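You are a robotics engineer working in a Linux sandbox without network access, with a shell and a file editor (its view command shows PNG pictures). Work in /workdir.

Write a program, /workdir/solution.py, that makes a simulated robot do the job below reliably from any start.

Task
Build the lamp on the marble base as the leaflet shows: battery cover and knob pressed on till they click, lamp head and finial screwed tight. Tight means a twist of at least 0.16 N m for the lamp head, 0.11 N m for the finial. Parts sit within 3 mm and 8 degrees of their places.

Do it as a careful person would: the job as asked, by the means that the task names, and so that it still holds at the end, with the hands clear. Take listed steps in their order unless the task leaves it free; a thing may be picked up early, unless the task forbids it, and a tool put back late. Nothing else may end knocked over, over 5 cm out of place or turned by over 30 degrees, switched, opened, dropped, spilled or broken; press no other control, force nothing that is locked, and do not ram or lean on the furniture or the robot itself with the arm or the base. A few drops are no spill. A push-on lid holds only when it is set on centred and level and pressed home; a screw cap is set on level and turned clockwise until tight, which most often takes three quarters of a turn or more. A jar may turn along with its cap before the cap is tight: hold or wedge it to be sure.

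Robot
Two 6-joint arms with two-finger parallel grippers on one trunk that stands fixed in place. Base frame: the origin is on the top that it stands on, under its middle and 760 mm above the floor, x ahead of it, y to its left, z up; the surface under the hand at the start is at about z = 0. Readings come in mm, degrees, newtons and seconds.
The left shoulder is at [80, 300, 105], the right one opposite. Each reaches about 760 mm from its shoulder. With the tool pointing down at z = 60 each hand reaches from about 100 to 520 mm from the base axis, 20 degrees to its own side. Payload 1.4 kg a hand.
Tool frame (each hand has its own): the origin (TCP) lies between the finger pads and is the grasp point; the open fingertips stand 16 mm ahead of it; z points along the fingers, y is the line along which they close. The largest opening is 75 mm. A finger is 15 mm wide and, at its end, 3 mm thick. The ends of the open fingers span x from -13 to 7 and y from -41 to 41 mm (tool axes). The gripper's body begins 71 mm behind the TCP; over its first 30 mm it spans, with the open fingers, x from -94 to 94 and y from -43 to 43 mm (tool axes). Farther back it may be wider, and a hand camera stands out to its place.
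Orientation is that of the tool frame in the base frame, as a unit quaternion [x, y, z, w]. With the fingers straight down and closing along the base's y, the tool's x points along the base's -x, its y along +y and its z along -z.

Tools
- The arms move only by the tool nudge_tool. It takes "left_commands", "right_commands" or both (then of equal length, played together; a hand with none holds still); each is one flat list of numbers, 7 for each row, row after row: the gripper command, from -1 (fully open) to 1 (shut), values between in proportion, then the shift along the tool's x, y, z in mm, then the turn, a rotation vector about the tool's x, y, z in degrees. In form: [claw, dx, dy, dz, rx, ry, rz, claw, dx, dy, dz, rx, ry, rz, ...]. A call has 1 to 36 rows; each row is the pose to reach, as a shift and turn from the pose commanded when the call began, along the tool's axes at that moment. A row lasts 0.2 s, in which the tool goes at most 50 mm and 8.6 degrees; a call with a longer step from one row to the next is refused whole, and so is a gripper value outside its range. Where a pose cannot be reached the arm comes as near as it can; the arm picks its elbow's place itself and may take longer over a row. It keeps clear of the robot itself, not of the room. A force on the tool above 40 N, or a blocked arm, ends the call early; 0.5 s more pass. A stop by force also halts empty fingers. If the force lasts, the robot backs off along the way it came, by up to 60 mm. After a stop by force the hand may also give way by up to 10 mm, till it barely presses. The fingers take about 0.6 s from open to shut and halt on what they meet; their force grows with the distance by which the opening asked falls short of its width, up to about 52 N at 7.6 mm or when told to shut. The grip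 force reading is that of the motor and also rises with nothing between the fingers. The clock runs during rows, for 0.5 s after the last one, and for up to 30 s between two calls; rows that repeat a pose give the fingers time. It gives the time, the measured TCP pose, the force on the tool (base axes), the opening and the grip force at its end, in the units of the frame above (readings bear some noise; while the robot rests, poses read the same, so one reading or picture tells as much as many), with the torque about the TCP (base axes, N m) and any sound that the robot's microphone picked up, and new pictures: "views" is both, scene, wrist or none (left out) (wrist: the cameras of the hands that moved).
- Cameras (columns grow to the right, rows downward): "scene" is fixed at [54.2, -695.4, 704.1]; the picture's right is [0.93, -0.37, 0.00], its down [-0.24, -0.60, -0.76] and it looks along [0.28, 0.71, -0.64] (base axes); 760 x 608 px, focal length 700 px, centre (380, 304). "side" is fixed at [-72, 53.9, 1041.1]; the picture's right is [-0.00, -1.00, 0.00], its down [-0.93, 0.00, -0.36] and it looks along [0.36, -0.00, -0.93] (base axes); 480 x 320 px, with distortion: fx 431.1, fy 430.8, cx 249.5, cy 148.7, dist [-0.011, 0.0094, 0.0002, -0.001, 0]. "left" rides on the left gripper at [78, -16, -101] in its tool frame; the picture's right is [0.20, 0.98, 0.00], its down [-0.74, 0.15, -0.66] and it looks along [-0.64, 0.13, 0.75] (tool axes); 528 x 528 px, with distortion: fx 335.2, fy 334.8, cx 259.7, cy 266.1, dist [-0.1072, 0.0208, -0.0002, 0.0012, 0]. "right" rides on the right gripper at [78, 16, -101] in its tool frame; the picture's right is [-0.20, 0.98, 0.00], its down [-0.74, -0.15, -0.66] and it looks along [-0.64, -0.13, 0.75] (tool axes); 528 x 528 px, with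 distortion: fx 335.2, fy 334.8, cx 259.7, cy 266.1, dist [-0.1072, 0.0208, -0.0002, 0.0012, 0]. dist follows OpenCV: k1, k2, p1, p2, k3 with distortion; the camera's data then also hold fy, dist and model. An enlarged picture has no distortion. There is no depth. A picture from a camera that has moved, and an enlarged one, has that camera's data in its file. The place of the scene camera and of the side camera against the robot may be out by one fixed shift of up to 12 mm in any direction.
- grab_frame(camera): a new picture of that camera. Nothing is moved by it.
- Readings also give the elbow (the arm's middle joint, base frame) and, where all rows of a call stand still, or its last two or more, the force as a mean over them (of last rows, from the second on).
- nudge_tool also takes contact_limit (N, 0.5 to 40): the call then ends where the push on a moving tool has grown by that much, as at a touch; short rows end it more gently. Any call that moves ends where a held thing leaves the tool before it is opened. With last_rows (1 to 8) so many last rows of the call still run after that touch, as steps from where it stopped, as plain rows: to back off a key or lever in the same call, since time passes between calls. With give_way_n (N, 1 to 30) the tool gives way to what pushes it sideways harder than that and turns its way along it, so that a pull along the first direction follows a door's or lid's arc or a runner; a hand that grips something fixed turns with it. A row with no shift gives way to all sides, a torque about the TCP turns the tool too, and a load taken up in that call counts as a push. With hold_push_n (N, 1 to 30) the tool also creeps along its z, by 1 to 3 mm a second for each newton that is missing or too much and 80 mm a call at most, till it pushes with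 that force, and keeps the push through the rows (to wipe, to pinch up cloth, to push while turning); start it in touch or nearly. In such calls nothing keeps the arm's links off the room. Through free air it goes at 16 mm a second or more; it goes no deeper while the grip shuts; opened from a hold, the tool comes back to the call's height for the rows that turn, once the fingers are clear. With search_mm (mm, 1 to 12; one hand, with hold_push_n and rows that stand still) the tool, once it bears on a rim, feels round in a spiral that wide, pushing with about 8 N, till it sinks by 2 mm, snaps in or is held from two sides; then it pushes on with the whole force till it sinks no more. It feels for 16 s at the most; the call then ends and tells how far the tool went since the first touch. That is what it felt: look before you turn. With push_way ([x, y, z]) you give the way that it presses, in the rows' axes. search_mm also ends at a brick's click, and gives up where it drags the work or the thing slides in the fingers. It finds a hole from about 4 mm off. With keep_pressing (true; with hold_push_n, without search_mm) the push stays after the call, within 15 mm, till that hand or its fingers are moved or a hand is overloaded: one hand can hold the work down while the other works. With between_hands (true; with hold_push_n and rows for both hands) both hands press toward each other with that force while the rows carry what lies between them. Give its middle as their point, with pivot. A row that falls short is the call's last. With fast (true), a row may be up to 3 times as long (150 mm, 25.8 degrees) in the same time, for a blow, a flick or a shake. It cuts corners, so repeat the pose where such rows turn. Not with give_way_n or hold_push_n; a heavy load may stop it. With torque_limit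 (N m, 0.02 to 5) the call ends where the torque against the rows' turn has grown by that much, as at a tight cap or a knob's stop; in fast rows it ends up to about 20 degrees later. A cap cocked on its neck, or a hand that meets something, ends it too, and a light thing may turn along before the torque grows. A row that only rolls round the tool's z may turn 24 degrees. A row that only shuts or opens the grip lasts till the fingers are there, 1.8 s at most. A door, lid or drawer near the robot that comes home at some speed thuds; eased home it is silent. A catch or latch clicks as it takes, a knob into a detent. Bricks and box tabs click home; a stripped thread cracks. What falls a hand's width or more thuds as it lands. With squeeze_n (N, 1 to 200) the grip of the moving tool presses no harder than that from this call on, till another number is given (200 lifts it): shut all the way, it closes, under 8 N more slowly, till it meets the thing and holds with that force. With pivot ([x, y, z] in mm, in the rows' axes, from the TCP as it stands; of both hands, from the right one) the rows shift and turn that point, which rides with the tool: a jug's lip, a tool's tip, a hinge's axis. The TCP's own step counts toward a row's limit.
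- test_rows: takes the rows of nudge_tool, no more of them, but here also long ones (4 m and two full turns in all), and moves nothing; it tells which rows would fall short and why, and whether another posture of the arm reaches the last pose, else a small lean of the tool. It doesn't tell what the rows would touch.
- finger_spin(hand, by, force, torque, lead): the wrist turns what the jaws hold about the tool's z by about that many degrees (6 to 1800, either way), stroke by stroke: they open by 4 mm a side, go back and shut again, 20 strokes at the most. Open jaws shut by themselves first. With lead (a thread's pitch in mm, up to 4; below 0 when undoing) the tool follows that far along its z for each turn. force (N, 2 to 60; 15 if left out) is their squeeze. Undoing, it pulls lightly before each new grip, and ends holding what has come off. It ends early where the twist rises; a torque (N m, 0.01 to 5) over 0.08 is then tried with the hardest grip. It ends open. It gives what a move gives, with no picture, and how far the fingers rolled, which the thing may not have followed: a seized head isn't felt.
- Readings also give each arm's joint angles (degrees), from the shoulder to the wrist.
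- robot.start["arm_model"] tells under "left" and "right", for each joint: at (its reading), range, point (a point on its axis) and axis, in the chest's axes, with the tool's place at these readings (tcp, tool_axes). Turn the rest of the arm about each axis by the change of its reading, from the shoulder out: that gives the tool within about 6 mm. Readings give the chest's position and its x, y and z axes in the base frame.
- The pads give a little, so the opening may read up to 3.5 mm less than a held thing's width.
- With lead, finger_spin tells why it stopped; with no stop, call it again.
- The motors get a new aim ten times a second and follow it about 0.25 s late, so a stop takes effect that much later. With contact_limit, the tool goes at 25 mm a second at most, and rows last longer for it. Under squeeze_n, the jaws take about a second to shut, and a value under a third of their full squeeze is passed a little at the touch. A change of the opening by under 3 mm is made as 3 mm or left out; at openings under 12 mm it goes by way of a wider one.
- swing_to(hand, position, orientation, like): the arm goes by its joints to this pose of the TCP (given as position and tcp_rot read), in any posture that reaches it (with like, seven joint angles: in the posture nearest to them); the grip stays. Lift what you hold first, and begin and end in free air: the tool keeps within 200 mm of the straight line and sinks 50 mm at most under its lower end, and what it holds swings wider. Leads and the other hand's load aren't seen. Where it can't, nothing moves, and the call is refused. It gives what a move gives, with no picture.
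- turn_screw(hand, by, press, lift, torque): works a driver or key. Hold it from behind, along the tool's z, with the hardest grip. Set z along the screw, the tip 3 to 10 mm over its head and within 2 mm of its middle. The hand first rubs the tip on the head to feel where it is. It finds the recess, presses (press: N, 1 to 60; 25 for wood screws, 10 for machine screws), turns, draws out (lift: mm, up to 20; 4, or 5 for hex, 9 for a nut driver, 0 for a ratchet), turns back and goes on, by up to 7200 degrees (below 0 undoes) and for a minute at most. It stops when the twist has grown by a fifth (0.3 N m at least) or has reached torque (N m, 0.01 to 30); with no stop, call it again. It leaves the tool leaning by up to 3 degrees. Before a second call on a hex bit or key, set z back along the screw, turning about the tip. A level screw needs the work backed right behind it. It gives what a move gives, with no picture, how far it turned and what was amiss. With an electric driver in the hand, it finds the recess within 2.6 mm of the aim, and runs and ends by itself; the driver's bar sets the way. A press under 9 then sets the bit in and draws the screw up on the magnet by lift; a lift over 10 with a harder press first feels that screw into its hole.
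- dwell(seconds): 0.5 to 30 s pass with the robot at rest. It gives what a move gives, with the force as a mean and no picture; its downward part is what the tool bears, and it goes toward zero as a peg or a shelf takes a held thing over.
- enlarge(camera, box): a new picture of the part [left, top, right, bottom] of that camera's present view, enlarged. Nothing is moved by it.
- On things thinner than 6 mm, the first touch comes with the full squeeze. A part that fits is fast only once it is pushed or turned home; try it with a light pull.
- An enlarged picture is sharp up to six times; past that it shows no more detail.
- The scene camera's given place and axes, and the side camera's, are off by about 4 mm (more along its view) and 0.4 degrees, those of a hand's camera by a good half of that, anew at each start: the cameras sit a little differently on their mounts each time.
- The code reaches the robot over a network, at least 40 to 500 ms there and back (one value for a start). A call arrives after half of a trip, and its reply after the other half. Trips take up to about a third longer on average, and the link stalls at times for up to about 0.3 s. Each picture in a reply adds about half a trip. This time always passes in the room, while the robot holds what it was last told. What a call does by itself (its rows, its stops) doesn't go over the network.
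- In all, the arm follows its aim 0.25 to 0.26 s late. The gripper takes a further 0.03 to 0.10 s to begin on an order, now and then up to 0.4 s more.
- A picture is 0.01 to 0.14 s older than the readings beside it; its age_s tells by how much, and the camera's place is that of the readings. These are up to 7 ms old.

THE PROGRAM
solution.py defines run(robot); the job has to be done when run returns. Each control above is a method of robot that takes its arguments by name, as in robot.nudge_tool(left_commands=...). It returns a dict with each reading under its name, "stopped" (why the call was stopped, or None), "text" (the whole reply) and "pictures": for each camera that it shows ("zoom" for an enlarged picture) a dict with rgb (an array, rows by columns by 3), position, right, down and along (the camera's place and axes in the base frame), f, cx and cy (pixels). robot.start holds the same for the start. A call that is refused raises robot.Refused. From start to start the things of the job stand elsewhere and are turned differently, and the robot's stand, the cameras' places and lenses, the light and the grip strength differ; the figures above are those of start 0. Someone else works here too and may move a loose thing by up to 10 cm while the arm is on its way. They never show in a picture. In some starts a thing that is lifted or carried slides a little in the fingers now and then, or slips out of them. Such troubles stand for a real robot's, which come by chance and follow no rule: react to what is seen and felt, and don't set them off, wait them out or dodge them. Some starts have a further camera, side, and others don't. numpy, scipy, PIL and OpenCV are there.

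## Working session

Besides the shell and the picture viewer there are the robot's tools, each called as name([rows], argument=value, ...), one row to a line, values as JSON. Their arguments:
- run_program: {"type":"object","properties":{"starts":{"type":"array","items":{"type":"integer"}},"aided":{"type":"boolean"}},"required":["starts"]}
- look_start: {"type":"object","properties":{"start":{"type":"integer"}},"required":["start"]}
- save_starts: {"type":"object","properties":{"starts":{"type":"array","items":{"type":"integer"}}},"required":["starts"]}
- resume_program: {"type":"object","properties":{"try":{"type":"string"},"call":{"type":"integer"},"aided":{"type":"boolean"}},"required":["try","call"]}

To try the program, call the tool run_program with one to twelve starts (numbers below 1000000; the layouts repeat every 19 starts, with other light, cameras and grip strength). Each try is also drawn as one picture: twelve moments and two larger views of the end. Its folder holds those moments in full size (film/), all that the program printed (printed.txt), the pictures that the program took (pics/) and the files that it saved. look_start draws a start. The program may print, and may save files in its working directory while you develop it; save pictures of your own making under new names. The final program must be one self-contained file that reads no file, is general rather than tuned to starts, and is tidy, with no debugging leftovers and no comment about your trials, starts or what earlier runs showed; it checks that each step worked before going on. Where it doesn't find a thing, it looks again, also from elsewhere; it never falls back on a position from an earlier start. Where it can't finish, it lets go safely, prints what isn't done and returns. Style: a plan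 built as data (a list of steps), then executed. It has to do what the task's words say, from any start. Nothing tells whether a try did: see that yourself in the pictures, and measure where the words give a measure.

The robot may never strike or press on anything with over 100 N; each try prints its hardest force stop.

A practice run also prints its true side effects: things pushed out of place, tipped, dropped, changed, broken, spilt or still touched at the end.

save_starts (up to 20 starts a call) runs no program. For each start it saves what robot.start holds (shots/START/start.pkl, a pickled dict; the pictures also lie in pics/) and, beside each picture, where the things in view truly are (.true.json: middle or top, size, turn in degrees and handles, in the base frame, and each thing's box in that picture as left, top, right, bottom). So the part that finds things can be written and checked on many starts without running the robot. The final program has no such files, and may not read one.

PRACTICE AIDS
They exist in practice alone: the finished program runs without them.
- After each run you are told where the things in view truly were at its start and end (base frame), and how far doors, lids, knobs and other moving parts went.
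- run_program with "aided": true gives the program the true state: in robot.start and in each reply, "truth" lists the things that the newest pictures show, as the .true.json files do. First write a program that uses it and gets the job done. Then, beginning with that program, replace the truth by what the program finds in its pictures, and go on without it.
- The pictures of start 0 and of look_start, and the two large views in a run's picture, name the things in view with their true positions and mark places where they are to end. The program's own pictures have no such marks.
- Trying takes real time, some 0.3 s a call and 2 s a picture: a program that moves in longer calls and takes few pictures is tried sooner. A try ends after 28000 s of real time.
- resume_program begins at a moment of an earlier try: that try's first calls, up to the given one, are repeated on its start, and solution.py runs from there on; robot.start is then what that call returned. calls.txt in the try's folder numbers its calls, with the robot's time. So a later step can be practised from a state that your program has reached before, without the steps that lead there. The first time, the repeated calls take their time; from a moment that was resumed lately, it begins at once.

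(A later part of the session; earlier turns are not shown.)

```bash
cd /workdir/dev; cat src/52_parts.py src/55_rig.py src/58_finder.py
```

```text
# ---------------------------------------------------------------- the parts

ALL_ROUND = range(0, 360, 15)
FLATS = np.arange(22.5, 360, 45)
STEEP = (40, 36, 43, 32, 28)
GENTLE = (15, 22, 8, 30, 38, 0, 45)
SQUARE = (0, 90, 180, 270)
OVER_RIM = 7.5
ANY_TILT = (-22, -14, -6, 1, 8, 20, 34, 43)

# Colours, as the middle and the spread of the three tones.
BRASS = (2.9, 0.57, -0.12), (0.3, 0.1, 0.05)
AMBER = (2.85, 0.58, 0.0), (0.2, 0.1, 0.04)
GREEN = (2.77, 0.0, -0.23), (0.2, 0.12, 0.08)
RED = (2.78, 0.58, 0.27), (0.2, 0.15, 0.07)
RUST = (2.78, 0.55, 0.14), (0.2, 0.15, 0.06)
BLUE = (2.8, -0.38, 0.02), (0.25, 0.15, 0.06)
WHITE = (3.15, 0.08, 0.0), (0.13, 0.1, 0.04)
BLACK = (2.58, 0.03, 0.0), (0.13, 0.08, 0.04)


@dataclass(eq=False)
class Part:
    """A part's shape, upright on its own origin, and how it is held."""
    solid: Solid
    colour: tuple
    period: float               # the turn about its axis after which it is the same again; 0 if it is round
    width: float                # between the fingers
    tips: float                 # the height of the fingertips over its foot
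    tilts: tuple                # of the grips, the best one first
    headings: object = ALL_ROUND    # of the grips, in its own frame
    leans: tuple = (0,)         # the turns about its x at which it comes to rest
    falls: tuple = ()           # further ones, after a fall
    weight: float = 0.4         # in N
    squeeze: float = 26.0       # the grip, in N, that it is carried with
    faintness: float = 1.0      # how much less than other parts it stands out in pictures
    marks: Solid = None         # what tells how it is turned, where its outline does not
    face: np.ndarray = None     # points on the one side of a box that is not plain

    def shown(self, views, frame, grain, others=()):
        """How well the pictures show the part at a pose."""
        return self.faintness * support(views, self.solid, frame, grain, others)

    def grip(self, heading, tilt, tips=None):
        """The tool's pose in the part's frame."""
        axes = hand_axes(heading, tilt)
        return pose(((tips or self.tips) - ((TIP_CORNERS - PAD) @ axes[2]).min()) * UP, axes) @ pose(-PAD)

    def grips(self, frame, raised=False, awkward=False):
        """For the part in this pose, each way to grip it: the tool's pose in its frame, its width there, and a cost.

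        Awkward grips have any tilt, and take a box near its end."""
        if lean_of(frame) < 40:
            for (rank, tilt), heading in itertools.product(enumerate(ANY_TILT[::-1] if awkward else self.tilts), self.headings):
                length, width = np.ptp(self.solid.corners @ turn(heading * UP), axis=0)[:2]
                short, width = (awkward * (length / 4 + 1), width) if self.headings is SQUARE else (0, self.width)
                grip = shifted(self.grip(heading, tilt, max(self.tips, OVER_RIM * raised)), -short * way(heading))
                yield grip, width, rank + (width - self.width) / 6
            return
        corners, belly = apply(frame, self.solid.corners), apply(frame, [0, 0, min(self.solid.height / 2, self.tips + 7)])
        for flip, tilt in itertools.product(SQUARE if self.headings is SQUARE else (0, 180), ANY_TILT):
            axes = hand_axes(heading_of(frame[:3, 0]) + 90 + flip, tilt)
            lift = max(0, corners[:, 2].min() + max(1.5, OVER_RIM * raised) - belly[2] - ((TIP_CORNERS - PAD) @ axes[2]).min())
            yield inverse(frame) @ pose(belly + lift * UP, axes) @ pose(-PAD), np.ptp(corners @ axes[:, 1]), 0

    def resting(self, place, yaw, lean=0):
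        """Its pose when it rests with its lower body over a place on a level top."""
        axes = turn([0, 0, yaw]) @ turn([lean, 0, 0])
        return pose(place - 8 * axes[:, 2] * [1, 1, 0] - (self.solid.corners @ axes[2]).min() * UP, axes)


def drilled(profile, hole, sides=48):
    rims = [(circle(hole, profile[-1][1], sides), UP), (circle(hole, 0, sides), -UP)]
    return Solid([lathe(profile, sides)], rims, 1)


def chamfered(radius, height, chamfer, hole, sides=48):
    return drilled([(radius - chamfer, 0), (radius, chamfer), (radius, height - chamfer), (radius - chamfer, height)],
                   hole, sides)


def block(radius, height, colour, faintness):
    return Part(chamfered(radius, height, 5, 5, 8), colour, 45, 2 * radius * np.cos(np.pi / 8), 3, STEEP, FLATS,
                faintness=faintness)


def patch(length, width, z):
    return np.array([[x, y, z] for x in range(-length, length + 1) for y in range(-width, width + 1)])


RING = Part(chamfered(12, 10, 1, 5), BRASS, 0, 24, 1.5, STEEP, falls=(90,))
SPOKES = Solid([box(42, 3, 75, 76.5, (35, 0)) @ turn([0, 0, yaw]) for yaw in (0, 120, 240)])
PARTS = {
    "battery pack": Part(Solid([box(52, 20, 0, 22)], (), 1), BLUE, 180, 20, 14.8, GENTLE, SQUARE, (0, 90),
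                         face=patch(15, 4, 22)),
    "dimmer knob": Part(Solid([lathe([(12, 0), (12, 15.5), (10.5, 17)])], (), 1), BLACK, 0, 24, 4, GENTLE,
                        falls=(90,), faintness=1.25),
    "battery cover": Part(Solid([box(61, 29, 0, 16)], (), 1), BRASS, 180, 29, 4, GENTLE, SQUARE, falls=(90,),
                          face=patch(26, 11, 0)),
    "column foot": Part(drilled([(22, 0), (22, 8), (17, 10), (11, 11.4), (5, 12)], 4.8), BRASS, 0, 44, 1.5, STEEP,
                        weight=1.0),
    "clear block": block(26, 26, WHITE, 1.6),
    "amber block": block(23, 24, AMBER, 1.1),
    "green block": block(19, 20, GREEN, 1.25),
    "first ring": RING, "second ring": RING, "third ring": RING,
    "red bead": Part(chamfered(16, 18, 5, 4.8), RED, 0, 32, 2.5, STEEP, falls=(90,)),
    "lamp head": Part(Solid([lathe([(19, 0), (20, 1), (20, 15.2)]), lathe([(13.6, 15.2), (13.6, 21.2)]),
                             lathe([(10.2, 21.2), (10.2, 61)]), lathe([(2.8, 61), (2.8, 81.2), (2, 82)], 24)],
                            [(circle(4.8, 0), -UP)], 1), BRASS, 0, 40, 1.5, (42, 38), leans=(102, 0), weight=1.3,
                      faintness=1.15),
    "diffuser tube": Part(drilled([(19, 0), (19, 42)], 15.2), WHITE, 0, 38, 10, (50, 46, 54, 42), falls=(90,),
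                          squeeze=18),
    "lampshade": Part(Solid([lathe([(75, 0), (60, 78)], 64), lathe([(11.8, 72.8), (11.8, 86.6)])],
                            [(circle(3.6, 86.6), UP), (circle(58, 78, 64), UP)], window=(57, 78)),
                      RUST, 120, 24, 79, (62, 58, 66), weight=0.8, marks=SPOKES),
    "finial": Part(Solid([lathe([(8, 0), (8, 5)]), lathe([(11.7, 5), (11.7, 15.7), (8, 21.2), (0.5, 23)])], (), 1),
                   BRASS, 0, 23.4, 5.5, (47, 44, 50, 40), falls=(90,), faintness=1.1),
}


# ---------------------------------------------------------------- both arms among the things

SIDES = {"left": 1, "right": -1}
ELBOW_ROOM = 40.0
# The gaps that a way keeps, the best first: in full, and as they grow for each mm from an end that has less.
BERTHS = [(22, 0.1), (14, 0.03), (6, 0.0)]
RAISINGS = [(0, 10, -10), (10, 0, -10), (12, 10, -10), (25, 0, -10), (25, 10, 0), (40, -10, 0), (40, 10, 0), (10, 25, 0)]


class Rig:
    """The arms and their cameras, and what is known to stand around them."""

    def __init__(self, robot):
        self.robot = robot
        self.arms = {side: Arm(robot, side) for side in SIDES}
        self.lenses = {side: self.view(arm, robot.start["pictures"][side]) for side, arm in self.arms.items()}
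        self.random = np.random.default_rng(0)
        self.things = {"mast": (MAST, np.eye(4))}
        for side, arm in self.arms.items():
            self.things[f"{side} foot"] = ARM_FOOT, pose([*arm.chain.points[0, :2], 0])
            arm.partner = self.arms["left" if side == "right" else "right"]

    def view(self, arm, picture):
        keep(arm, picture, self)  # DEV
        return View(picture, arm.state(), [each.state() for each in self.arms.values()])

    def foresee(self, arm, q):
        """The view that an arm's camera would have at these joint angles, without a picture of its own."""
        view = copy.copy(self.lenses[arm.side])
        view.state = ArmState(arm.chain, q, arm.slack, arm.opening)
        view.states = [view.state, arm.partner.state()]
        view.place()
        return view

    def look(self, arm):
        return self.view(arm, self.robot.grab_frame(camera=arm.side)["pictures"][arm.side])

    def look_closely(self, arm, point, width):
        """An enlarged view that is so many mm wide around a point."""
        lens = self.foresee(arm, arm.q)
        plane = (lens.project(point) - lens.centre) / lens.focal
        middle = lens.centre + lens.focal * plane / (1 + 0.1 * min(plane @ plane, 1))
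        limit = lens.rgb.shape[0]
        half = np.clip(width / 2 * lens.focal[0] / np.linalg.norm(point - lens.eye), limit / 12, limit / 2)
        corner = np.clip(middle - half, 0, limit - 2 * half)
        reply = self.robot.enlarge(camera=arm.side, box=[int(value) for value in (*corner, *(corner + 2 * half))])
        return self.view(arm, reply["pictures"]["zoom"])

    def gap(self, arm, q, enough=30.0, without=()):
        """How near the hand, with its load, comes to anything in this posture; the other arm counts as wider than it is."""
        links, other = arm.links(q), arm.partner
        things = [thing for name, thing in self.things.items() if name not in without]
        least = clearance(links[:-1], things, min(enough, lowest(links)))
        return clearance(links, other.links(other.q), least + ELBOW_ROOM) - ELBOW_ROOM

    def comfort(self, arm, tool, opening, without=()):
        """How well an empty hand can work at a pose close to things, or minus infinity if it cannot."""
        q = arm.chain.solve(tool)
        if q is None or arm.chain.room(q) < 0.5:
            return -np.inf
        palm, *fingers = hand_bodies(tool, opening)
        things = [thing for name, thing in self.things.items() if name not in without]
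        body = [palm, (CAMERA, tool), (WRIST, arm.chain.wrist(q))]
        body_gap = clearance(body, things, min(20, lowest(body)))
        if body_gap < 4:
            return -np.inf
        finger_gap = clearance(fingers, [(TRAY_RIM if solid is TRAY else solid, frame) for solid, frame in things], 8)
        if min(finger_gap, lowest(fingers)) < 0.8:
            return -np.inf
        across = max(0, -SIDES[arm.side] * heading_of(tool[:3, 3] - arm.chain.points[0]) - 25)
        strain = 10 / (1 + min(arm.chain.room(q), 15)) + abs(q[4] - 90) / 30 + (max(0, 50 - q[2]) / 10) ** 2
        return -10 / finger_gap - 40 / body_gap - across / 15 - strain

    def posture(self, arm, tool, gap=25.0):
        """The joint angles for a pose that is well clear of everything, or None."""
        q = arm.chain.solve(tool)
        return q if q is not None and arm.chain.room(q) > 2 and self.gap(arm, q, gap) >= gap else None

    def vantage(self, arm, point, merit, count=30, rolls=(0, 0), stay=True):
        """The posture, of the present one and some that look at a point, whose view has the most merit."""
        on_tool, bearing = self.lenses[arm.side].on_tool, heading_of(point - arm.chain.points[0])

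        def drawn():
            askew, tilt, distance, up, aside = self.random.uniform([-75, 10, 220, 8, -12], [75, 70, 330, 26, 12])
            axes = hand_axes(bearing + askew, tilt) @ turn([0, 0, self.random.uniform(*rolls)])
            return self.posture(arm, pose(point - axes @ (on_tool[:3, 3] + distance * turn([aside, -up, 0])[:, 2]), axes))

        found = list(itertools.islice((q for q in (drawn() for _ in range(50 * count)) if q is not None), count))
        if stay and self.gap(arm, arm.q) >= 18:
            found.append(arm.q)
        if not found:
            raise Trouble(f"the {arm.side} hand finds no place to look from")
        return max(found, key=lambda q: merit(self.foresee(arm, q)) * (1.3 if q is arm.q else 1))

    def lifted(self, arm, q):
        """Some postures in which the hand is higher than in this one."""
        postures = [arm.chain.solve(shifted(arm.chain.true_pose(q), height * UP), q) for height in (45, 90)]
        postures += [q - [0, back, up, tip, 0, 0] for back, up, tip in RAISINGS]
        return [np.clip(each, *(arm.chain.limits + [3, -3]).T) for each in postures if each is not None and arm.chain.room(each) > -3]

    def route(self, arm, goal, berths=BERTHS):
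        """The shortest of some plain ways to a posture that keeps clear of everything, as postures, or None."""
        def length(first, second):
            return np.linalg.norm((nodes[first] - nodes[second]) * JOINT_LEVERS)

        @functools.cache
        def gap(*q):
            return self.gap(arm, np.array(q), berths[0][0])

        @functools.cache
        def free(first, second, margin, growth):
            count = int(length(first, second) / 18) + 2
            for k in sorted(range(1, count + 1), key=lambda k: abs(k - count / 2)):
                q = nodes[first] + (nodes[second] - nodes[first]) * k / count
                if gap(*q) < min(margin, *(gap(*end) - 1.5 + growth * np.linalg.norm((q - end) * JOINT_LEVERS) for end in nodes[:2])):
                    return False
            return True

        if clearance(arm.links(goal), arm.partner.links(arm.partner.q)) < 15:
            return None
        raised = self.lifted(arm, arm.q)
        nodes = [arm.q, goal, arm.rest, *raised, *self.lifted(arm, goal)]
        paths = [[node for node in (0, first, middle, last, 1) if node is not None] for middle in (None, 2)
                 for first in (None, *range(3, 3 + len(raised))) for last in (None, *range(3 + len(raised), len(nodes)))]
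        paths.sort(key=lambda path: sum(map(length, path, path[1:])) + 20 * len(path))
        for berth, path in itertools.product(berths, paths):
            if all(free(*leg, *berth) for leg in itertools.pairwise(path)):
                if berth != BERTHS[0]: log('    narrow route', berth, path)  # DEV
                return [nodes[node] for node in path[1:]]
        return None

    def go(self, arm, goal):
        """Moves an arm to a posture, clear of everything."""
        if np.abs(goal - arm.q).max() > 1.2:
            if (postures := self.route(arm, goal)) is None:
                raise Trouble(f"the {arm.side} arm finds no free way")
            arm.follow(postures, 28.0 if arm.load else 40.0)

    def rest(self):
        """Sends both arms to rest, first the one that reaches farther across."""
        for arm in sorted(self.arms.values(), key=lambda arm: -arm.q[0]):
            self.go(arm, arm.rest)

    def reach(self, arm, tool, *later):
        """Moves a hand to a pose, after the other arm has made room for that and for the later poses."""
        other, goals = arm.partner, [arm.chain.solve(each) for each in (tool, *later)]
        if goals[0] is None:
            raise Trouble(f"the {arm.side} arm does not reach {tool[:3, 3].round()}")
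        links = [link for q in goals if q is not None for link in arm.links(q)]
        for retreat in [other.rest - [aside, 0, 0, 0, 0, 0] for aside in (0, 35, 70)]:
            if clearance(links, other.links(other.q), 100) > ELBOW_ROOM + 20 and self.route(arm, goals[0], BERTHS[:2]):
                break
            self.go(other, retreat)
        self.go(arm, goals[0])


# ---------------------------------------------------------------- finding the parts

PLAN_STEP = 3.0
SURELY_SEEN, WELL_SEEN, BARELY_SEEN = 0.42, 0.3, 0.2
FLOORS = {"left tray": TRAY_FLOOR, "right tray": TRAY_FLOOR, "base": SLAB_TOP}


class Finder:
    """Finds loose parts by their colours in a plan of the table, and then by their edges."""

    def __init__(self, things, views):
        self.things, self.views = things, views
        grid = np.mgrid[40:680:PLAN_STEP, -620:620:PLAN_STEP, 0:1].transpose(1, 2, 3, 0)
        self.shape, self.ground = grid.shape[:2], floor_under(things, grid.reshape(-1, 3))
        self.weights = [view.merits(self.ground + 15 * UP) for view in views]

    def spots(self, part):
        """The places where the part's colour stands out most, each with its share of that colour."""
        points = self.ground + min(0.7 * part.solid.height, 30) * UP
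        total, likeness = sum(self.weights) + 0.02, np.zeros(len(points))
        for view, weights in zip(self.views, self.weights):
            seen = weights > 0
            colours = tones(sample(view.rgb, view.project(points).reshape(*self.shape, 2)).reshape(-1, 3)[seen])
            likeness[seen] += weights[seen] * resemblance(colours, part.colour)
        size = 0.5 * part.solid.radius / PLAN_STEP
        inner, outer = (cv2.GaussianBlur((likeness / total).reshape(self.shape), (0, 0), blur) for blur in (size, 2.5 * size))
        contrast = inner - outer
        peaks = np.flatnonzero((contrast == cv2.dilate(contrast, np.ones((7, 7)))) & (contrast > max(0.03, 0.2 * contrast.max())))
        return [(self.ground[peak], inner.flat[peak]) for peak in peaks[np.argsort(-contrast.flat[peaks])[:12]]]

    def best_views(self, point, count):
        merits = np.array([view.merits(point[None])[0] for view in self.views])
        return [self.views[k] for k in np.argsort(-merits)[:count] if merits[k] > 0]

    def sightings(self, part, fallen):
        """Poses that the part may have, each with a measure of how well the pictures show it there."""
        solid, leans, rough = part.solid, part.leans + part.falls * fallen, []
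        grain = max(2.5, solid.radius / 10)
        span = min(0.6 * solid.bound, 6 * grain)
        for place, share in self.spots(part):
            views, tried = self.best_views(place + 9 * UP, 4), []
            for lean in leans:
                period = 1 if part.marks else part.period or (360 if lean else 1)
                for yaw in np.arange(0, period, 22.5):
                    frame = part.resting(place, yaw, lean)
                    for _ in range(2 if solid.radius > 50 else 1):
                        frame = search(views, solid, frame, [span, span, 0, 0, 0, 11 * (period > 1)], grain)
                    tried.append((support(views, solid, frame, grain), share, frame))
            rough += sorted(tried, key=lambda each: -each[0])[:len(leans)]
        found = []
        for _, share, frame in sorted(rough, key=lambda each: -each[0] * each[1] ** 0.3)[:6]:
            views, turns = self.best_views(apply(frame, solid.middle), 10), bool(part.period or lean_of(frame) > 20)
            frame = shifted(frame, (floor_under(self.things, frame[None, :3, 3])[0, 2] - lowest([(solid, frame)])) * UP)
            frame = search(views, solid, frame, [1.5 * grain, 1.5 * grain, 0, 0, 0, 6 * turns], grain / 2)
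            if support(views, solid, frame, grain / 2) > 0.1:
                frame = fit(views, solid, frame, [3, 3, 0.4, 0.7, 0.7, 5 * turns], [grain, 2, 1.5])
                if fallen and part.shown(views, frame, 1.0) < 1.2 * SURELY_SEEN:
                    frame = self.propped(views, part, frame)
                found.append((part.shown(views, frame, 1.0) * min(1, share / 0.3) ** 0.4, frame))
        return found

    @staticmethod
    def propped(views, part, frame):
        """The pose, near a level one, that the pictures show best if the part may lie with one side on something."""
        solid, frames = part.solid, [frame]
        for heading in range(0, 360, 60):
            start = turned(frame, 14 * way(heading + 90), frame[:3, 3] + 0.8 * solid.radius * way(heading))
            with contextlib.suppress(Trouble):
                start = search(views, solid, start, [4, 4, 3, 0, 0, 0], 1.5)
                frames.append(fit(views, solid, start, [3, 3, 3, 10, 10, 5], [2.5, 2, 1.5]))
        frames = [each for each in frames if lowest([(solid, each)]) > lowest([(solid, frame)]) - TRAY_FLOOR - 1]
        return max(frames, key=lambda each: part.shown(views, each, 1.0) + 0.1 * (each is frame))

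    def by_marks(self, part, frame):
        """The pose, turned about its own axis, in which the pictures show the part's marks."""
        views = self.best_views(apply(frame, part.marks.middle), 10)
        _ = [round(support(views, part.marks, frame @ standing((0, 0, 0), yaw), 1.5), 2) for yaw in range(0, 120, 2)]; log('  marks', max(_), np.sort(_)[-8])  # DEV
        return max((frame @ standing((0, 0, 0), yaw) for yaw in range(part.period)),
                   key=lambda frame: support(views, part.marks, frame, 1.5))

    def by_face(self, part, frame):
        """The pose of a box, of those with the same outline, in which its printed or hollow side is where it shows."""
        def pattern(frame):
            points, facing = apply(frame, part.face), frame[:3, 2] * np.sign(part.face[0, 2] - part.solid.middle[2])
            light, seen = np.interp(frame[2, 2], [-1, 0, 1], [0.12, 0.15, 0.3]), 1.0
            for view in self.views:
                weights = view.merits(points) * (unit(view.eye - points) @ facing > 0.3) * 28 / len(points)
                reds = sample(view.rgb, view.project(points)[None])[0, :, 0]
                light += weights @ (reds > 1.3 * np.percentile(reds, 15) + 8)
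                seen += weights.sum()
            log('    face', frame[:3, 2], round(light / seen, 2), round(seen, 1))  # DEV
            return light / seen

        rolled = [turned(frame, roll * frame[:3, 0], apply(frame, part.solid.middle)) for roll in SQUARE]
        return max((each for each in rolled if abs(lowest([(part.solid, each)]) - lowest([(part.solid, frame)])) < 3), key=pattern)

    def find(self, names, least, fallen=False):
        """Enters these parts among the things, the surest first, and returns those that it did not find."""
        missing = list(names)
        seen = [(sure, part, frame) for part in dict.fromkeys(PARTS[name] for name in names)
                for sure, frame in self.sightings(part, fallen)]
        self.seen = seen  # DEV
        for sure, part, frame in sorted(seen, key=lambda each: -each[0]):
            name = next((name for name in missing if PARTS[name] is part), None)
            taken = hiders(self.things, name) + [self.things["behind base"]]
            if name and sure > least and clearance([(part.solid, frame)], taken) > -2.5:
                if part.marks:
                    frame = self.by_marks(part, frame)
                elif part.face is not None and len(part.leans + part.falls * fallen) > 1:
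                    frame = self.by_face(part, frame)
                log('  found', name, frame[:3, 3], round(heading_of(frame[:3, 0])), round(lean_of(frame)), round(sure, 2))  # DEV
                self.things[name] = part.solid, frame
                missing.remove(name)
        return missing


def hiders(things, name):
    """What may hide a part from a camera."""
    return [thing for other, thing in things.items() if other != name and (other in PARTS or other == "base")]


def strayed(things, views):
    """The parts on the table that the views ought to show where they are thought to be, and do not."""
    gone = []
    for name in (name for name in PARTS if name in things and lowest([things[name]]) < 2 * TRAY_FLOOR):
        (solid, frame), others = things[name], hiders(things, name)
        if good := [view for view in views if view.merits(apply(frame, solid.probes[::3]), others).mean() > 0.45]:
            frame = search(good, solid, frame, [2, 2, 0, 0, 0, 0], 1.0, others)
            log('    review', name, round(PARTS[name].shown(good, frame, 1.0, others), 2))  # DEV
            if PARTS[name].shown(good, frame, 1.0, others) < BARELY_SEEN:
                gone.append(name)
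    return gone


def floor_under(things, points):
    """The points, dropped onto the table, a tray or the base."""
    points = points * [1, 1, 0]
    for name, height in FLOORS.items():
        solid, frame = things[name]
        points[(np.abs(apply(inverse(frame), points)) < solid.corners.max(0) - 2).all(1), 2] = height
    return points


def resemblance(colours, colour):
    return np.exp(-0.5 * (((colours - colour[0]) / colour[1]) ** 2).sum(-1))
```

```bash
cd /workdir/dev; cat src/60_survey.py src/70_hands.py
```

```text
# ---------------------------------------------------------------- the survey

# Poses of the left hand (the right one's are their mirror images) that are above anything in the middle of the table:
# place, heading, tilt and roll.
FIRST_LOOKS = [((270, 220, 220), -35, 25, 0), ((310, 250, 235), -50, 40, 15), ((330, 210, 250), -70, 45, 0),
               ((250, 250, 265), -30, 55, -20), ((280, 130, 240), -40, 30, -25), ((230, 150, 230), -12, 38, 15)]


class Survey:
    """Calibrates the arms against what their cameras see, and finds the base and the trays."""

    def __init__(self, rig):
        self.rig, self.views, self.last_seen = rig, [], {}
        self.chains = [arm.chain for arm in rig.arms.values()]
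        self.errors = np.zeros(2 * len(ERROR_SPREADS))

    def raise_hands(self):
        for arm in self.rig.arms.values():
            arm.glide(turned(shifted(arm.tool(), [-15, 0, 55]), [0, -14, 0], arm.tool()[:3, 3]))
            arm.follow([arm.rest])
            arm.swing(arm.rest - [0, 2, 0, 0, 0, 0])

    def first_looks(self):
        for side, sign in SIDES.items():
            arm = self.rig.arms[side]
            for place, heading, tilt, roll in FIRST_LOOKS:
                axes = hand_axes(sign * heading, tilt) @ turn([0, 0, sign * roll])
                arm.follow([arm.chain.solve(pose(np.multiply(place, [1, sign, 1]), axes))])
                self.views.append(self.rig.look(arm))
            arm.follow([arm.rest])

    def match_features(self):
        """Calibrates on the features that the views share, and returns those with their places."""
        rows = track_features(self.views)

        def misses(values):
            set_errors(self.chains, self.views, values)
            return ray_misses(self.views, rows)[0].ravel()

        self.errors = refine(misses, np.tile(ERROR_SPREADS, 2), [30, 15, 8, 4, 2, 1, 1], self.errors, 0.1)
        miss, points = ray_misses(self.views, rows)
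        good = np.linalg.norm(miss, axis=1) < 2
        good &= np.bincount(rows[:, 1].astype(int), good)[rows[:, 1].astype(int)] >= 3
        log('features', len(rows), good.sum(), np.median(np.linalg.norm(miss, axis=1)), '\n', self.errors.reshape(2, -1))  # DEV
        return rows[good], points[good]

    def find_base(self, points):
        """Finds the base by its veins, which are thick with features, and then by its edges."""
        low = points[np.abs(points[:, 2] - SLAB_TOP) < 16]
        if len(low) < 20:
            raise Trouble("the marble base is not in sight")
        around = np.linalg.norm(low[:, None, :2] - low[:, :2], axis=2) < 80
        veins = low[around[around.sum(1).argmax()]]
        middle = np.r_[np.percentile(veins[:, :2], [5, 95], axis=0).mean(0), np.median(veins[:, 2]) - SLAB_TOP]
        found = [search(self.views, BASE, standing(middle + [x, y, 0], yaw), [12, 12, 0, 0, 0, 5], 4)
                 for x in (0, 20) for y in (-15, 15) for yaw in (-8, 0, 8)]
        frame = max(found, key=lambda frame: support(self.views, BASE, frame, 4))
        frame = search(self.views, BASE, frame, [6, 6, 4, 0, 0, 3], 2)
        log('base', middle, len(veins), frame[:3, 3], turn_of(frame), support(self.views, BASE, frame, 2))  # DEV
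        self.rig.things["base"] = BASE, frame

    def find_trays(self):
        base = self.rig.things["base"][1]
        for side, (x, y) in TRAY_BESIDE_BASE.items():
            found = [search(self.views, TRAY, base @ pose([x + dx, y + dy, 0]), [15, 15, 0, 0, 0, 3], 5)
                     for dx in (-25, 0, 25) for dy in (-12, 12)]
            frame = max(found, key=lambda frame: support(self.views, TRAY, frame, 5))
            frame = search(self.views, TRAY, frame, [8, 8, 0, 0, 0, 2], 1.5)
            log('tray', side, frame[:3, 3], turn_of(frame), (inverse(base) @ frame)[:3, 3], support(self.views, TRAY, frame, 2))  # DEV
            self.rig.things[f"{side} tray"] = TRAY, frame

    def level(self, rows, reaches):
        """Calibrates on the features and on the edges of the base and the trays, which stand level on the table."""
        names = [name for name in ("base", "left tray", "right tray") if name in self.rig.things]
        for reach in reaches:
            solids, frames = zip(*(self.rig.things[name] for name in names))
            edges = [[each.seek(reach) for each in outlines(self.views, *thing)] for thing in zip(solids, frames)]
            starts = [standing([*frame[:2, 3], 0], heading_of(frame[:3, 0])) for frame in frames]

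            def misses(values):
                set_errors(self.chains, self.views, values[:len(self.errors)])
                result = [ray_misses(self.views, rows)[0].ravel()]
                for k, (x, y, yaw) in enumerate(values[len(self.errors):].reshape(-1, 3)):
                    self.rig.things[names[k]] = solids[k], moved(starts[k], np.array([x, y, 0, 0, 0, yaw]))
                    result += [each.misses(self.rig.things[names[k]][1]) for each in edges[k]]
                return np.concatenate(result)

            worth = 0.1 * np.concatenate([np.ones(3 * len(rows))] + [0.2 * each.strength for own in edges for each in own])
            values = refine(misses, np.r_[np.tile(ERROR_SPREADS, 2), np.tile([20, 20, 3], len(names))],
                            [2 * reach, reach, reach / 3], np.r_[self.errors, np.zeros(3 * len(names))], worth)
            self.errors = self.rig.errors = values[:len(self.errors)]
        m = misses(values); log('level', np.median(np.abs(m[:3 * len(rows)])), np.median(np.abs(m[3 * len(rows):][worth[3 * len(rows):] > .01])), [(self.rig.things[n][1][:2, 3], heading_of(self.rig.things[n][1][:3, 0])) for n in names], '\n', self.errors.reshape(2, -1))  # DEV

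    def fence(self):
        things = self.rig.things
        things["behind base"] = BEHIND_BASE, things["base"][1]
        for side in SIDES:
            things[f"past {side} tray"] = PAST_TRAY[side], things[f"{side} tray"][1]

    def ground(self, side):
        """Points all over a tray and the table beside it."""
        grid = np.array([[x, y, 12.0] for x in range(-210, 211, 21) for y in range(-180, 181, 20)])
        return apply(self.rig.things[f"{side} tray"][1], grid)

    def look_over(self, arm, points, count, earlier=()):
        """Takes views that, from different sides, show the points that earlier views show least."""
        foot, blinds = arm.chain.points[0], [self.rig.things[name] for name in ("base", f"{arm.side} foot")]

        choices = []
        for _ in range(3000):
            bearing, radius, z, tilt, askew, roll = self.rig.random.uniform([-85, 170, 125, -5, -75, -12], [85, 460, 250, 30, 75, 12])
            tool = pose(foot * [1, 1, 0] + radius * way(bearing) + z * UP, hand_axes(bearing + askew, tilt) @ turn([0, 0, roll]))
            if (q := self.rig.posture(arm, tool)) is not None:
                choices.append((q, self.rig.foresee(arm, q).merits(points, blinds)))
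                if len(choices) == 150:
                    break
        covered, chosen = sum((view.merits(points, blinds) for view in earlier), np.zeros(len(points))), []
        for _ in range(min(count, len(choices))):
            q, seen = choices.pop(int(np.argmax([seen @ 0.35 ** covered for _, seen in choices])))
            covered += seen
            chosen.append(q)
        log('cover', arm.side, np.percentile(covered, [2, 10, 25, 50]))  # DEV
        views = []
        while chosen:
            with contextlib.suppress(Trouble):
                self.rig.go(arm, chosen.pop(int(np.argmin([np.linalg.norm((q - arm.q) * JOINT_LEVERS) for q in chosen]))))
                views.append(self.rig.look(arm))
        return views

    def look_rolled(self, arm, rolls):
        """Takes a view of the base with the hand on its side, which tells the camera's errors from those of the wrist."""
        top = apply(self.rig.things["base"][1], oblong(110, 150, SLAB_TOP))
        self.rig.go(arm, self.rig.vantage(arm, top.mean(0), lambda view: view.merits(top).sum(), rolls=rolls, stay=False))
        self.views.append(self.rig.look(arm))

    @contextlib.contextmanager
    def keeping_out(self, solid, frame):
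        """Keeps the hands, for a while, out of room in which things may stand unseen."""
        self.rig.things["unseen"] = solid, frame
        try:
            yield
        finally:
            del self.rig.things["unseen"]

    def has_base_moved(self):
        """Whether the hands' cameras ought to show the base where it is thought to be, and do not."""
        frame, others = self.rig.things["base"][1], hiders(self.rig.things, "base")
        others += [arm.bodies()[-1] for arm in self.rig.arms.values()]
        views = [view for view in map(self.rig.look, self.rig.arms.values())
                 if Outline(view, BASE, frame, others).lengths.sum() > 200]
        log('    base shown', [round(support([view], BASE, frame, 2.5, others), 2) for view in views])  # DEV
        return max((support([view], BASE, frame, 2.5, others) for view in views), default=1) < BARELY_SEEN

    def seek_base(self):
        """Finds the base anew, around where it was, and gives the move that it has made."""
        old, views = self.rig.things["base"][1], []
        for arm in self.rig.arms.values():
            self.rig.rest()
            with self.keeping_out(UNSEEN_LAMP, old):
                views += self.look_over(arm, apply(old, np.vstack([circle(radius, SLAB_TOP, 16) for radius in (40, 90, 140)])), 3, views)
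        found = [search(views, BASE, old @ standing([x, y, 0], yaw), [14, 14, 0, 0, 0, 6], 4)
                 for x, y in itertools.product(range(-100, 101, 25), repeat=2) for yaw in (-12, 0, 12)]
        frame = search(views, BASE, max(found, key=lambda frame: support(views, BASE, frame, 3)), [6, 6, 0, 0, 0, 3], 1.5)
        frame = fit(views, BASE, frame, [2, 2, 0, 0, 0, 1], [2, 1.5, 1])
        log('  base again', (frame - old)[:3, 3], turn_of(frame @ inverse(old)), support(views, BASE, frame, 1.0))  # DEV
        if support(views, BASE, frame, 1.0) < WELL_SEEN:
            raise Moved("base")
        return frame @ inverse(old)

    def forget(self, names):
        self.last_seen.update({name: self.rig.things.pop(name)[1] for name in names if name in self.rig.things})
        return names

    def seek(self, names):
        """Finds parts anew, and others that have strayed: around where the first was, and failing that all over the table."""
        things, views, names = self.rig.things, [], self.forget(names)
        place = self.last_seen.get(names[0], things["left tray"][1])[:3, 3]
        arms = sorted((arm for arm in self.rig.arms.values() if not arm.load),
                      key=lambda arm: np.linalg.norm(arm.chain.points[0] - place))
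        near = floor_under(things, np.vstack([circle(radius, 0, 16, place) for radius in (15, 35, 60, 90, 120)])) + 12 * UP
        middle = apply(things["base"][1], [[x, y, 12] for x in range(-260, 121, 20) for y in range(-120, 121, 20)])
        rounds = [(arm, near, 3) for arm in arms] + [(arm, np.vstack([self.ground(arm.side), middle]), 9) for arm in arms]
        for arm, points, count in rounds:
            self.rig.rest()
            with self.keeping_out(UNSEEN_PARTS, pose(points.mean(0) * [1, 1, 0])):
                views += self.look_over(arm, points, count, views)
            names = Finder(things, views).find(names + self.forget(strayed(things, views)), SURELY_SEEN, fallen=True)
            if not names:
                return
        Finder(things, views).find(names, WELL_SEEN, fallen=True)
        self.forget(names)

    def run(self):
        things = self.rig.things
        self.raise_hands()
        self.first_looks()
        rows, points = self.match_features()
        self.find_base(points)
        self.level(rows, [4, 2.5])
        self.find_trays()
        self.fence()
        for side, arm in self.rig.arms.items():
            with self.keeping_out(UNSEEN_PARTS, things[f"{side} tray"][1]):
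                self.views += self.look_over(arm, self.ground(side), 9, self.views)
                for rolls in ((-115, -70), (70, 115)):
                    with contextlib.suppress(Trouble):
                        self.look_rolled(arm, rolls)
                self.rig.go(arm, arm.rest)
        rows = self.match_features()[0]
        self.level(rows, [3, 2, 1.5])
        finder = Finder(things, self.views)
        if doubtful := finder.find(PARTS, SURELY_SEEN):
            finder.find(doubtful, BARELY_SEEN)
            self.seek(doubtful)


# ---------------------------------------------------------------- taking and setting down

HOVER = 40.0
PLAY, EASE = 13.0, 7.0
# The kinds of grip, the best first: the fingers' play, whether it is raised over a rim, whether it is awkward, its cost.
GRIP_KINDS = [(PLAY, False, False, 0), (EASE, False, False, 4), (PLAY, True, False, 7), (EASE, True, False, 11),
              (EASE, False, True, 20), (EASE, True, True, 27)]


@dataclass
class Hold:
    """A way to hold a part: the arm, the tool's pose in the part's frame, and the part's width there."""
    arm: Arm
    grip: np.ndarray
    width: float
    play: float = PLAY          # how much wider the fingers open for it
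    worth: float = 0.0
    origin: np.ndarray = None   # the pose that the part was taken from

    def is_filled(self):
        return -4.5 < self.arm.opening - self.width < 2.5


class Hands:
    """Takes parts up, measures how they sit in the fingers, and sets them down."""

    def __init__(self, rig):
        self.rig, self.things, self.hold = rig, rig.things, None
        self.doubted, self.tried = set(), []

    def worth(self, name, hold, frame, heights=(0, HOVER), play=PLAY):
        """How well a hold suits a part at these heights over a pose; minus infinity if it does not."""
        total = 0.0
        for height in heights:
            total += self.rig.comfort(hold.arm, shifted(frame @ hold.grip, height * UP), hold.width + play, [name])
            if total == -np.inf:
                break
        return total / len(heights)

    def holds(self, name, frame):
        """The ways in which a part at that pose can be taken from above; where room is short, also cramped ones."""
        found, fresh = [], 0
        for play, *kind, extra in GRIP_KINDS:
            for arm, (grip, width, cost) in itertools.product(self.rig.arms.values(), PARTS[name].grips(frame, *kind)):
                hold = Hold(arm, grip, width, play)
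                hold.worth = self.worth(name, hold, frame, play=play) - 0.7 * cost - extra
                if hold.worth > -np.inf:
                    hold.worth -= 12 * self.masked(arm, name, frame, shifted(frame @ grip, HOVER * UP))
                    hold.worth -= 15 * self.tries(frame @ grip)
                    fresh += not self.tries(frame @ grip)
                    found.append(hold)
            if fresh > 3:
                break
        return found

    def tries(self, tool):
        """How often a hand has gone for a part in about this pose before."""
        return sum(np.linalg.norm(apply(tool, PAD) - apply(other, PAD)) < 12 and np.linalg.norm(turn_of(tool @ inverse(other))) < 25
                   for other in self.tried)

    def masked(self, arm, name, frame, tool):
        """The share of a part that other things hide from the camera of a hand at that pose."""
        points, eye = apply(frame, PARTS[name].solid.probes[::7]), (tool @ self.rig.lenses[arm.side].on_tool)[:3, 3]
        hidden = np.zeros(len(points), bool)
        for solid, place in hiders(self.things, name):
            if np.linalg.norm((place[:3, 3] - (eye + frame[:3, 3]) / 2)[:2]) < 75 + solid.radius:
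                hidden |= solid.hides(apply(inverse(place), points), apply(inverse(place), eye), -0.5)
        return hidden.mean()

    def locate(self, arm, name, span):
        """Measures a part's pose, near where it is thought to be, in a close view."""
        part, frame, others = PARTS[name], self.things[name][1], hiders(self.things, name)
        if self.masked(arm, name, frame, arm.tool()) > 0.6:
            return frame
        view = self.rig.look_closely(arm, apply(frame, part.solid.middle), 2 * part.solid.bound + 2 * span + 10)
        yaw = float(part.period > 0 or lean_of(frame) > 20)
        start = search([view], part.solid, frame, [span, span, 0, 0, 0, 0], 0.7, others, view.pose[:3, :3])
        seen = fit([view], part.solid, frame, [2, 2, 1.5, 0, 0, 4 * yaw], [1.5, 1, 0.6], others, start)
        sure = part.shown([view], seen, 0.4, others)
        log('    locate', name, (seen - frame)[:3, 3], turn_of(seen @ inverse(frame)), 'support', round(sure, 2), round(self.rival(view, name, seen), 2)); show(view, [(part.solid, seen)])  # DEV
        if sure < WELL_SEEN or span > 3 and sure < self.rival(view, name, seen) - 0.05:
            raise Trouble(f"the {name} is not where it was")
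        self.things[name] = part.solid, seen
        return seen

    def rival(self, view, name, frame):
        """How well the view shows the part at best if it is a good deal nearer or farther than at this pose."""
        solid, others, best = PARTS[name].solid, hiders(self.things, name), 0.0
        axes = turn(heading_of(frame[:3, 3] - view.eye) * UP)
        for far in (-45, -22, 22, 45, 70):
            guess = shifted(frame, far * axes[:, 0])
            if len(Outline(view, solid, guess, others)) > 0.5 * len(Outline(view, solid, frame, others)):
                guess = search([view], solid, guess, [11, 8, 2, 0, 0, 0], 1.0, others, axes)
                guess = search([view], solid, guess, [1, 1, 1, 0, 0, 0], 0.4, others)
                best = max(best, PARTS[name].shown([view], guess, 0.4, others))
        return best

    def close(self, name, hold, squeeze=None):
        hold.arm.set_opening(0, squeeze_n=squeeze or PARTS[name].squeeze)
        if not hold.is_filled():
            raise Trouble(f"the fingers missed the {name}")

    def review(self, arm, name):
        """Makes sure that the parts around one are still in their places; each is doubted only once."""
        if gone := [other for other in strayed(self.things, [self.rig.look(arm)]) if other not in {name, *self.doubted}]:
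            self.doubted.update(gone)
            raise Moved(*gone)

    def straddle(self, name, hold, *later):
        """Brings the fingers, as wide open as the room allows, to both sides of a part."""
        arm, frame = hold.arm, self.things[name][1]
        play = next((play for play in (24, 18) if self.worth(name, hold, frame, play=play + 10) > -np.inf), hold.play)
        arm.asked_opening = min(hold.width + play, WIDEST)
        self.rig.reach(arm, shifted(frame @ hold.grip, HOVER * UP), frame @ hold.grip, *later)
        self.review(arm, name)
        self.tried.append(frame @ hold.grip)
        tool = self.locate(arm, name, 7) @ hold.grip
        arm.settle(shifted(tool, HOVER * UP), PAD, (max(1.5, play / 2 - 5), 9, 3, 4), 3)
        arm.glide(shifted(tool, 1.5 * UP), 15)
        log('    landed', play, (apply(inverse(tool) @ arm.tool(), PAD) - PAD)[1].round(1))  # DEV
        if arm.settle(self.locate(arm, name, 2) @ hold.grip, PAD, (1.3, 1.2, 1.5, 2)) > 3:
            raise Trouble(f"the fingers do not get to the {name}")

    def grasp(self, name, hold):
        self.straddle(name, hold)
        self.close(name, hold)
        solid, hold.origin = self.things.pop(name)
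        hold.arm.load, hold.arm.weight, self.hold = (solid, inverse(hold.arm.tool()) @ hold.origin), 0.0, hold

    def take(self, name, hold):
        self.grasp(name, hold)
        hold.arm.weight = PARTS[name].weight
        hold.arm.glide(shifted(hold.arm.tool(), HOVER * UP), 20)
        self.inspect(hold.arm, name)

    def inspect(self, arm, name):
        """Measures how the part sits in the fingers."""
        solid, held = arm.load
        frame, axes = arm.tool() @ held, arm.tool()[:3, :3]
        view = self.rig.look_closely(arm, apply(frame, solid.middle), 2 * solid.bound + 14)
        start = search([view], solid, frame, [4, 3, 4, 0, 0, 0], 0.7, axes=axes)
        seen = fit([view], solid, frame, [2, 1.5, 2, 1, 5, 1], [1.5, 1, 0.6], (), start, axes)
        sure = PARTS[name].shown([view], seen, 0.4)
        log('    inspect', name, (seen - frame)[:3, 3] @ axes, turn_of(seen @ inverse(frame)) @ axes, 'held y', apply(inverse(arm.tool()) @ seen, solid.middle)[1].round(2), 'support', round(sure, 2)); show(view, [(solid, seen)])  # DEV
        if sure < WELL_SEEN:
            raise Trouble(f"the {name} is not in the fingers as it should be")
        arm.load = solid, inverse(arm.tool()) @ seen

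    def set_down(self, name, hold, frame, settled):
        """Puts the held part on the table at a pose, from which it comes to rest in another."""
        arm, tool = hold.arm, frame @ inverse(hold.arm.load[1])
        self.rig.reach(arm, shifted(tool, 0.8 * HOVER * UP), tool)
        arm.glide(shifted(tool, 2 * UP))
        arm.settle(tool, PAD, (4, 1.2, 2.5, 4), 3)
        self.let_go(name, hold, settled, hold.play)

    def let_go(self, name, hold, frame, play=EASE):
        self.things[name] = PARTS[name].solid, frame
        log('    weight', name, round(hold.arm.weight, 2))  # DEV
        hold.arm.load, hold.arm.weight, self.hold = None, 0.0, None
        hold.arm.set_opening(hold.width + play)
        self.back_off(hold.arm)

    def back_off(self, arm):
        """Draws the hand up and back, in the plane of its fingers, to where it has the most room."""
        tool = arm.tool()
        back = unit(np.cross(UP, tool[:3, 1]))
        ways = [arm.line(shifted(tool, rise * UP + draw * back)) for rise, draw in ((45, 0), (42, 25), (32, 42), (20, 50), (8, 55))]
        ways = [way for way in ways if way] or [np.linspace(arm.q, q, 6)[1:] for q in self.rig.lifted(arm, arm.q)]
        gaps = [([self.rig.gap(arm, q) for q in way], way) for way in ways]
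        if not gaps:
            raise Trouble(f"the {arm.side} hand cannot back off")
        arm.follow(max(gaps, key=lambda each: each[0][-1] + 20 * min(*each[0], 1))[1], 25)
```

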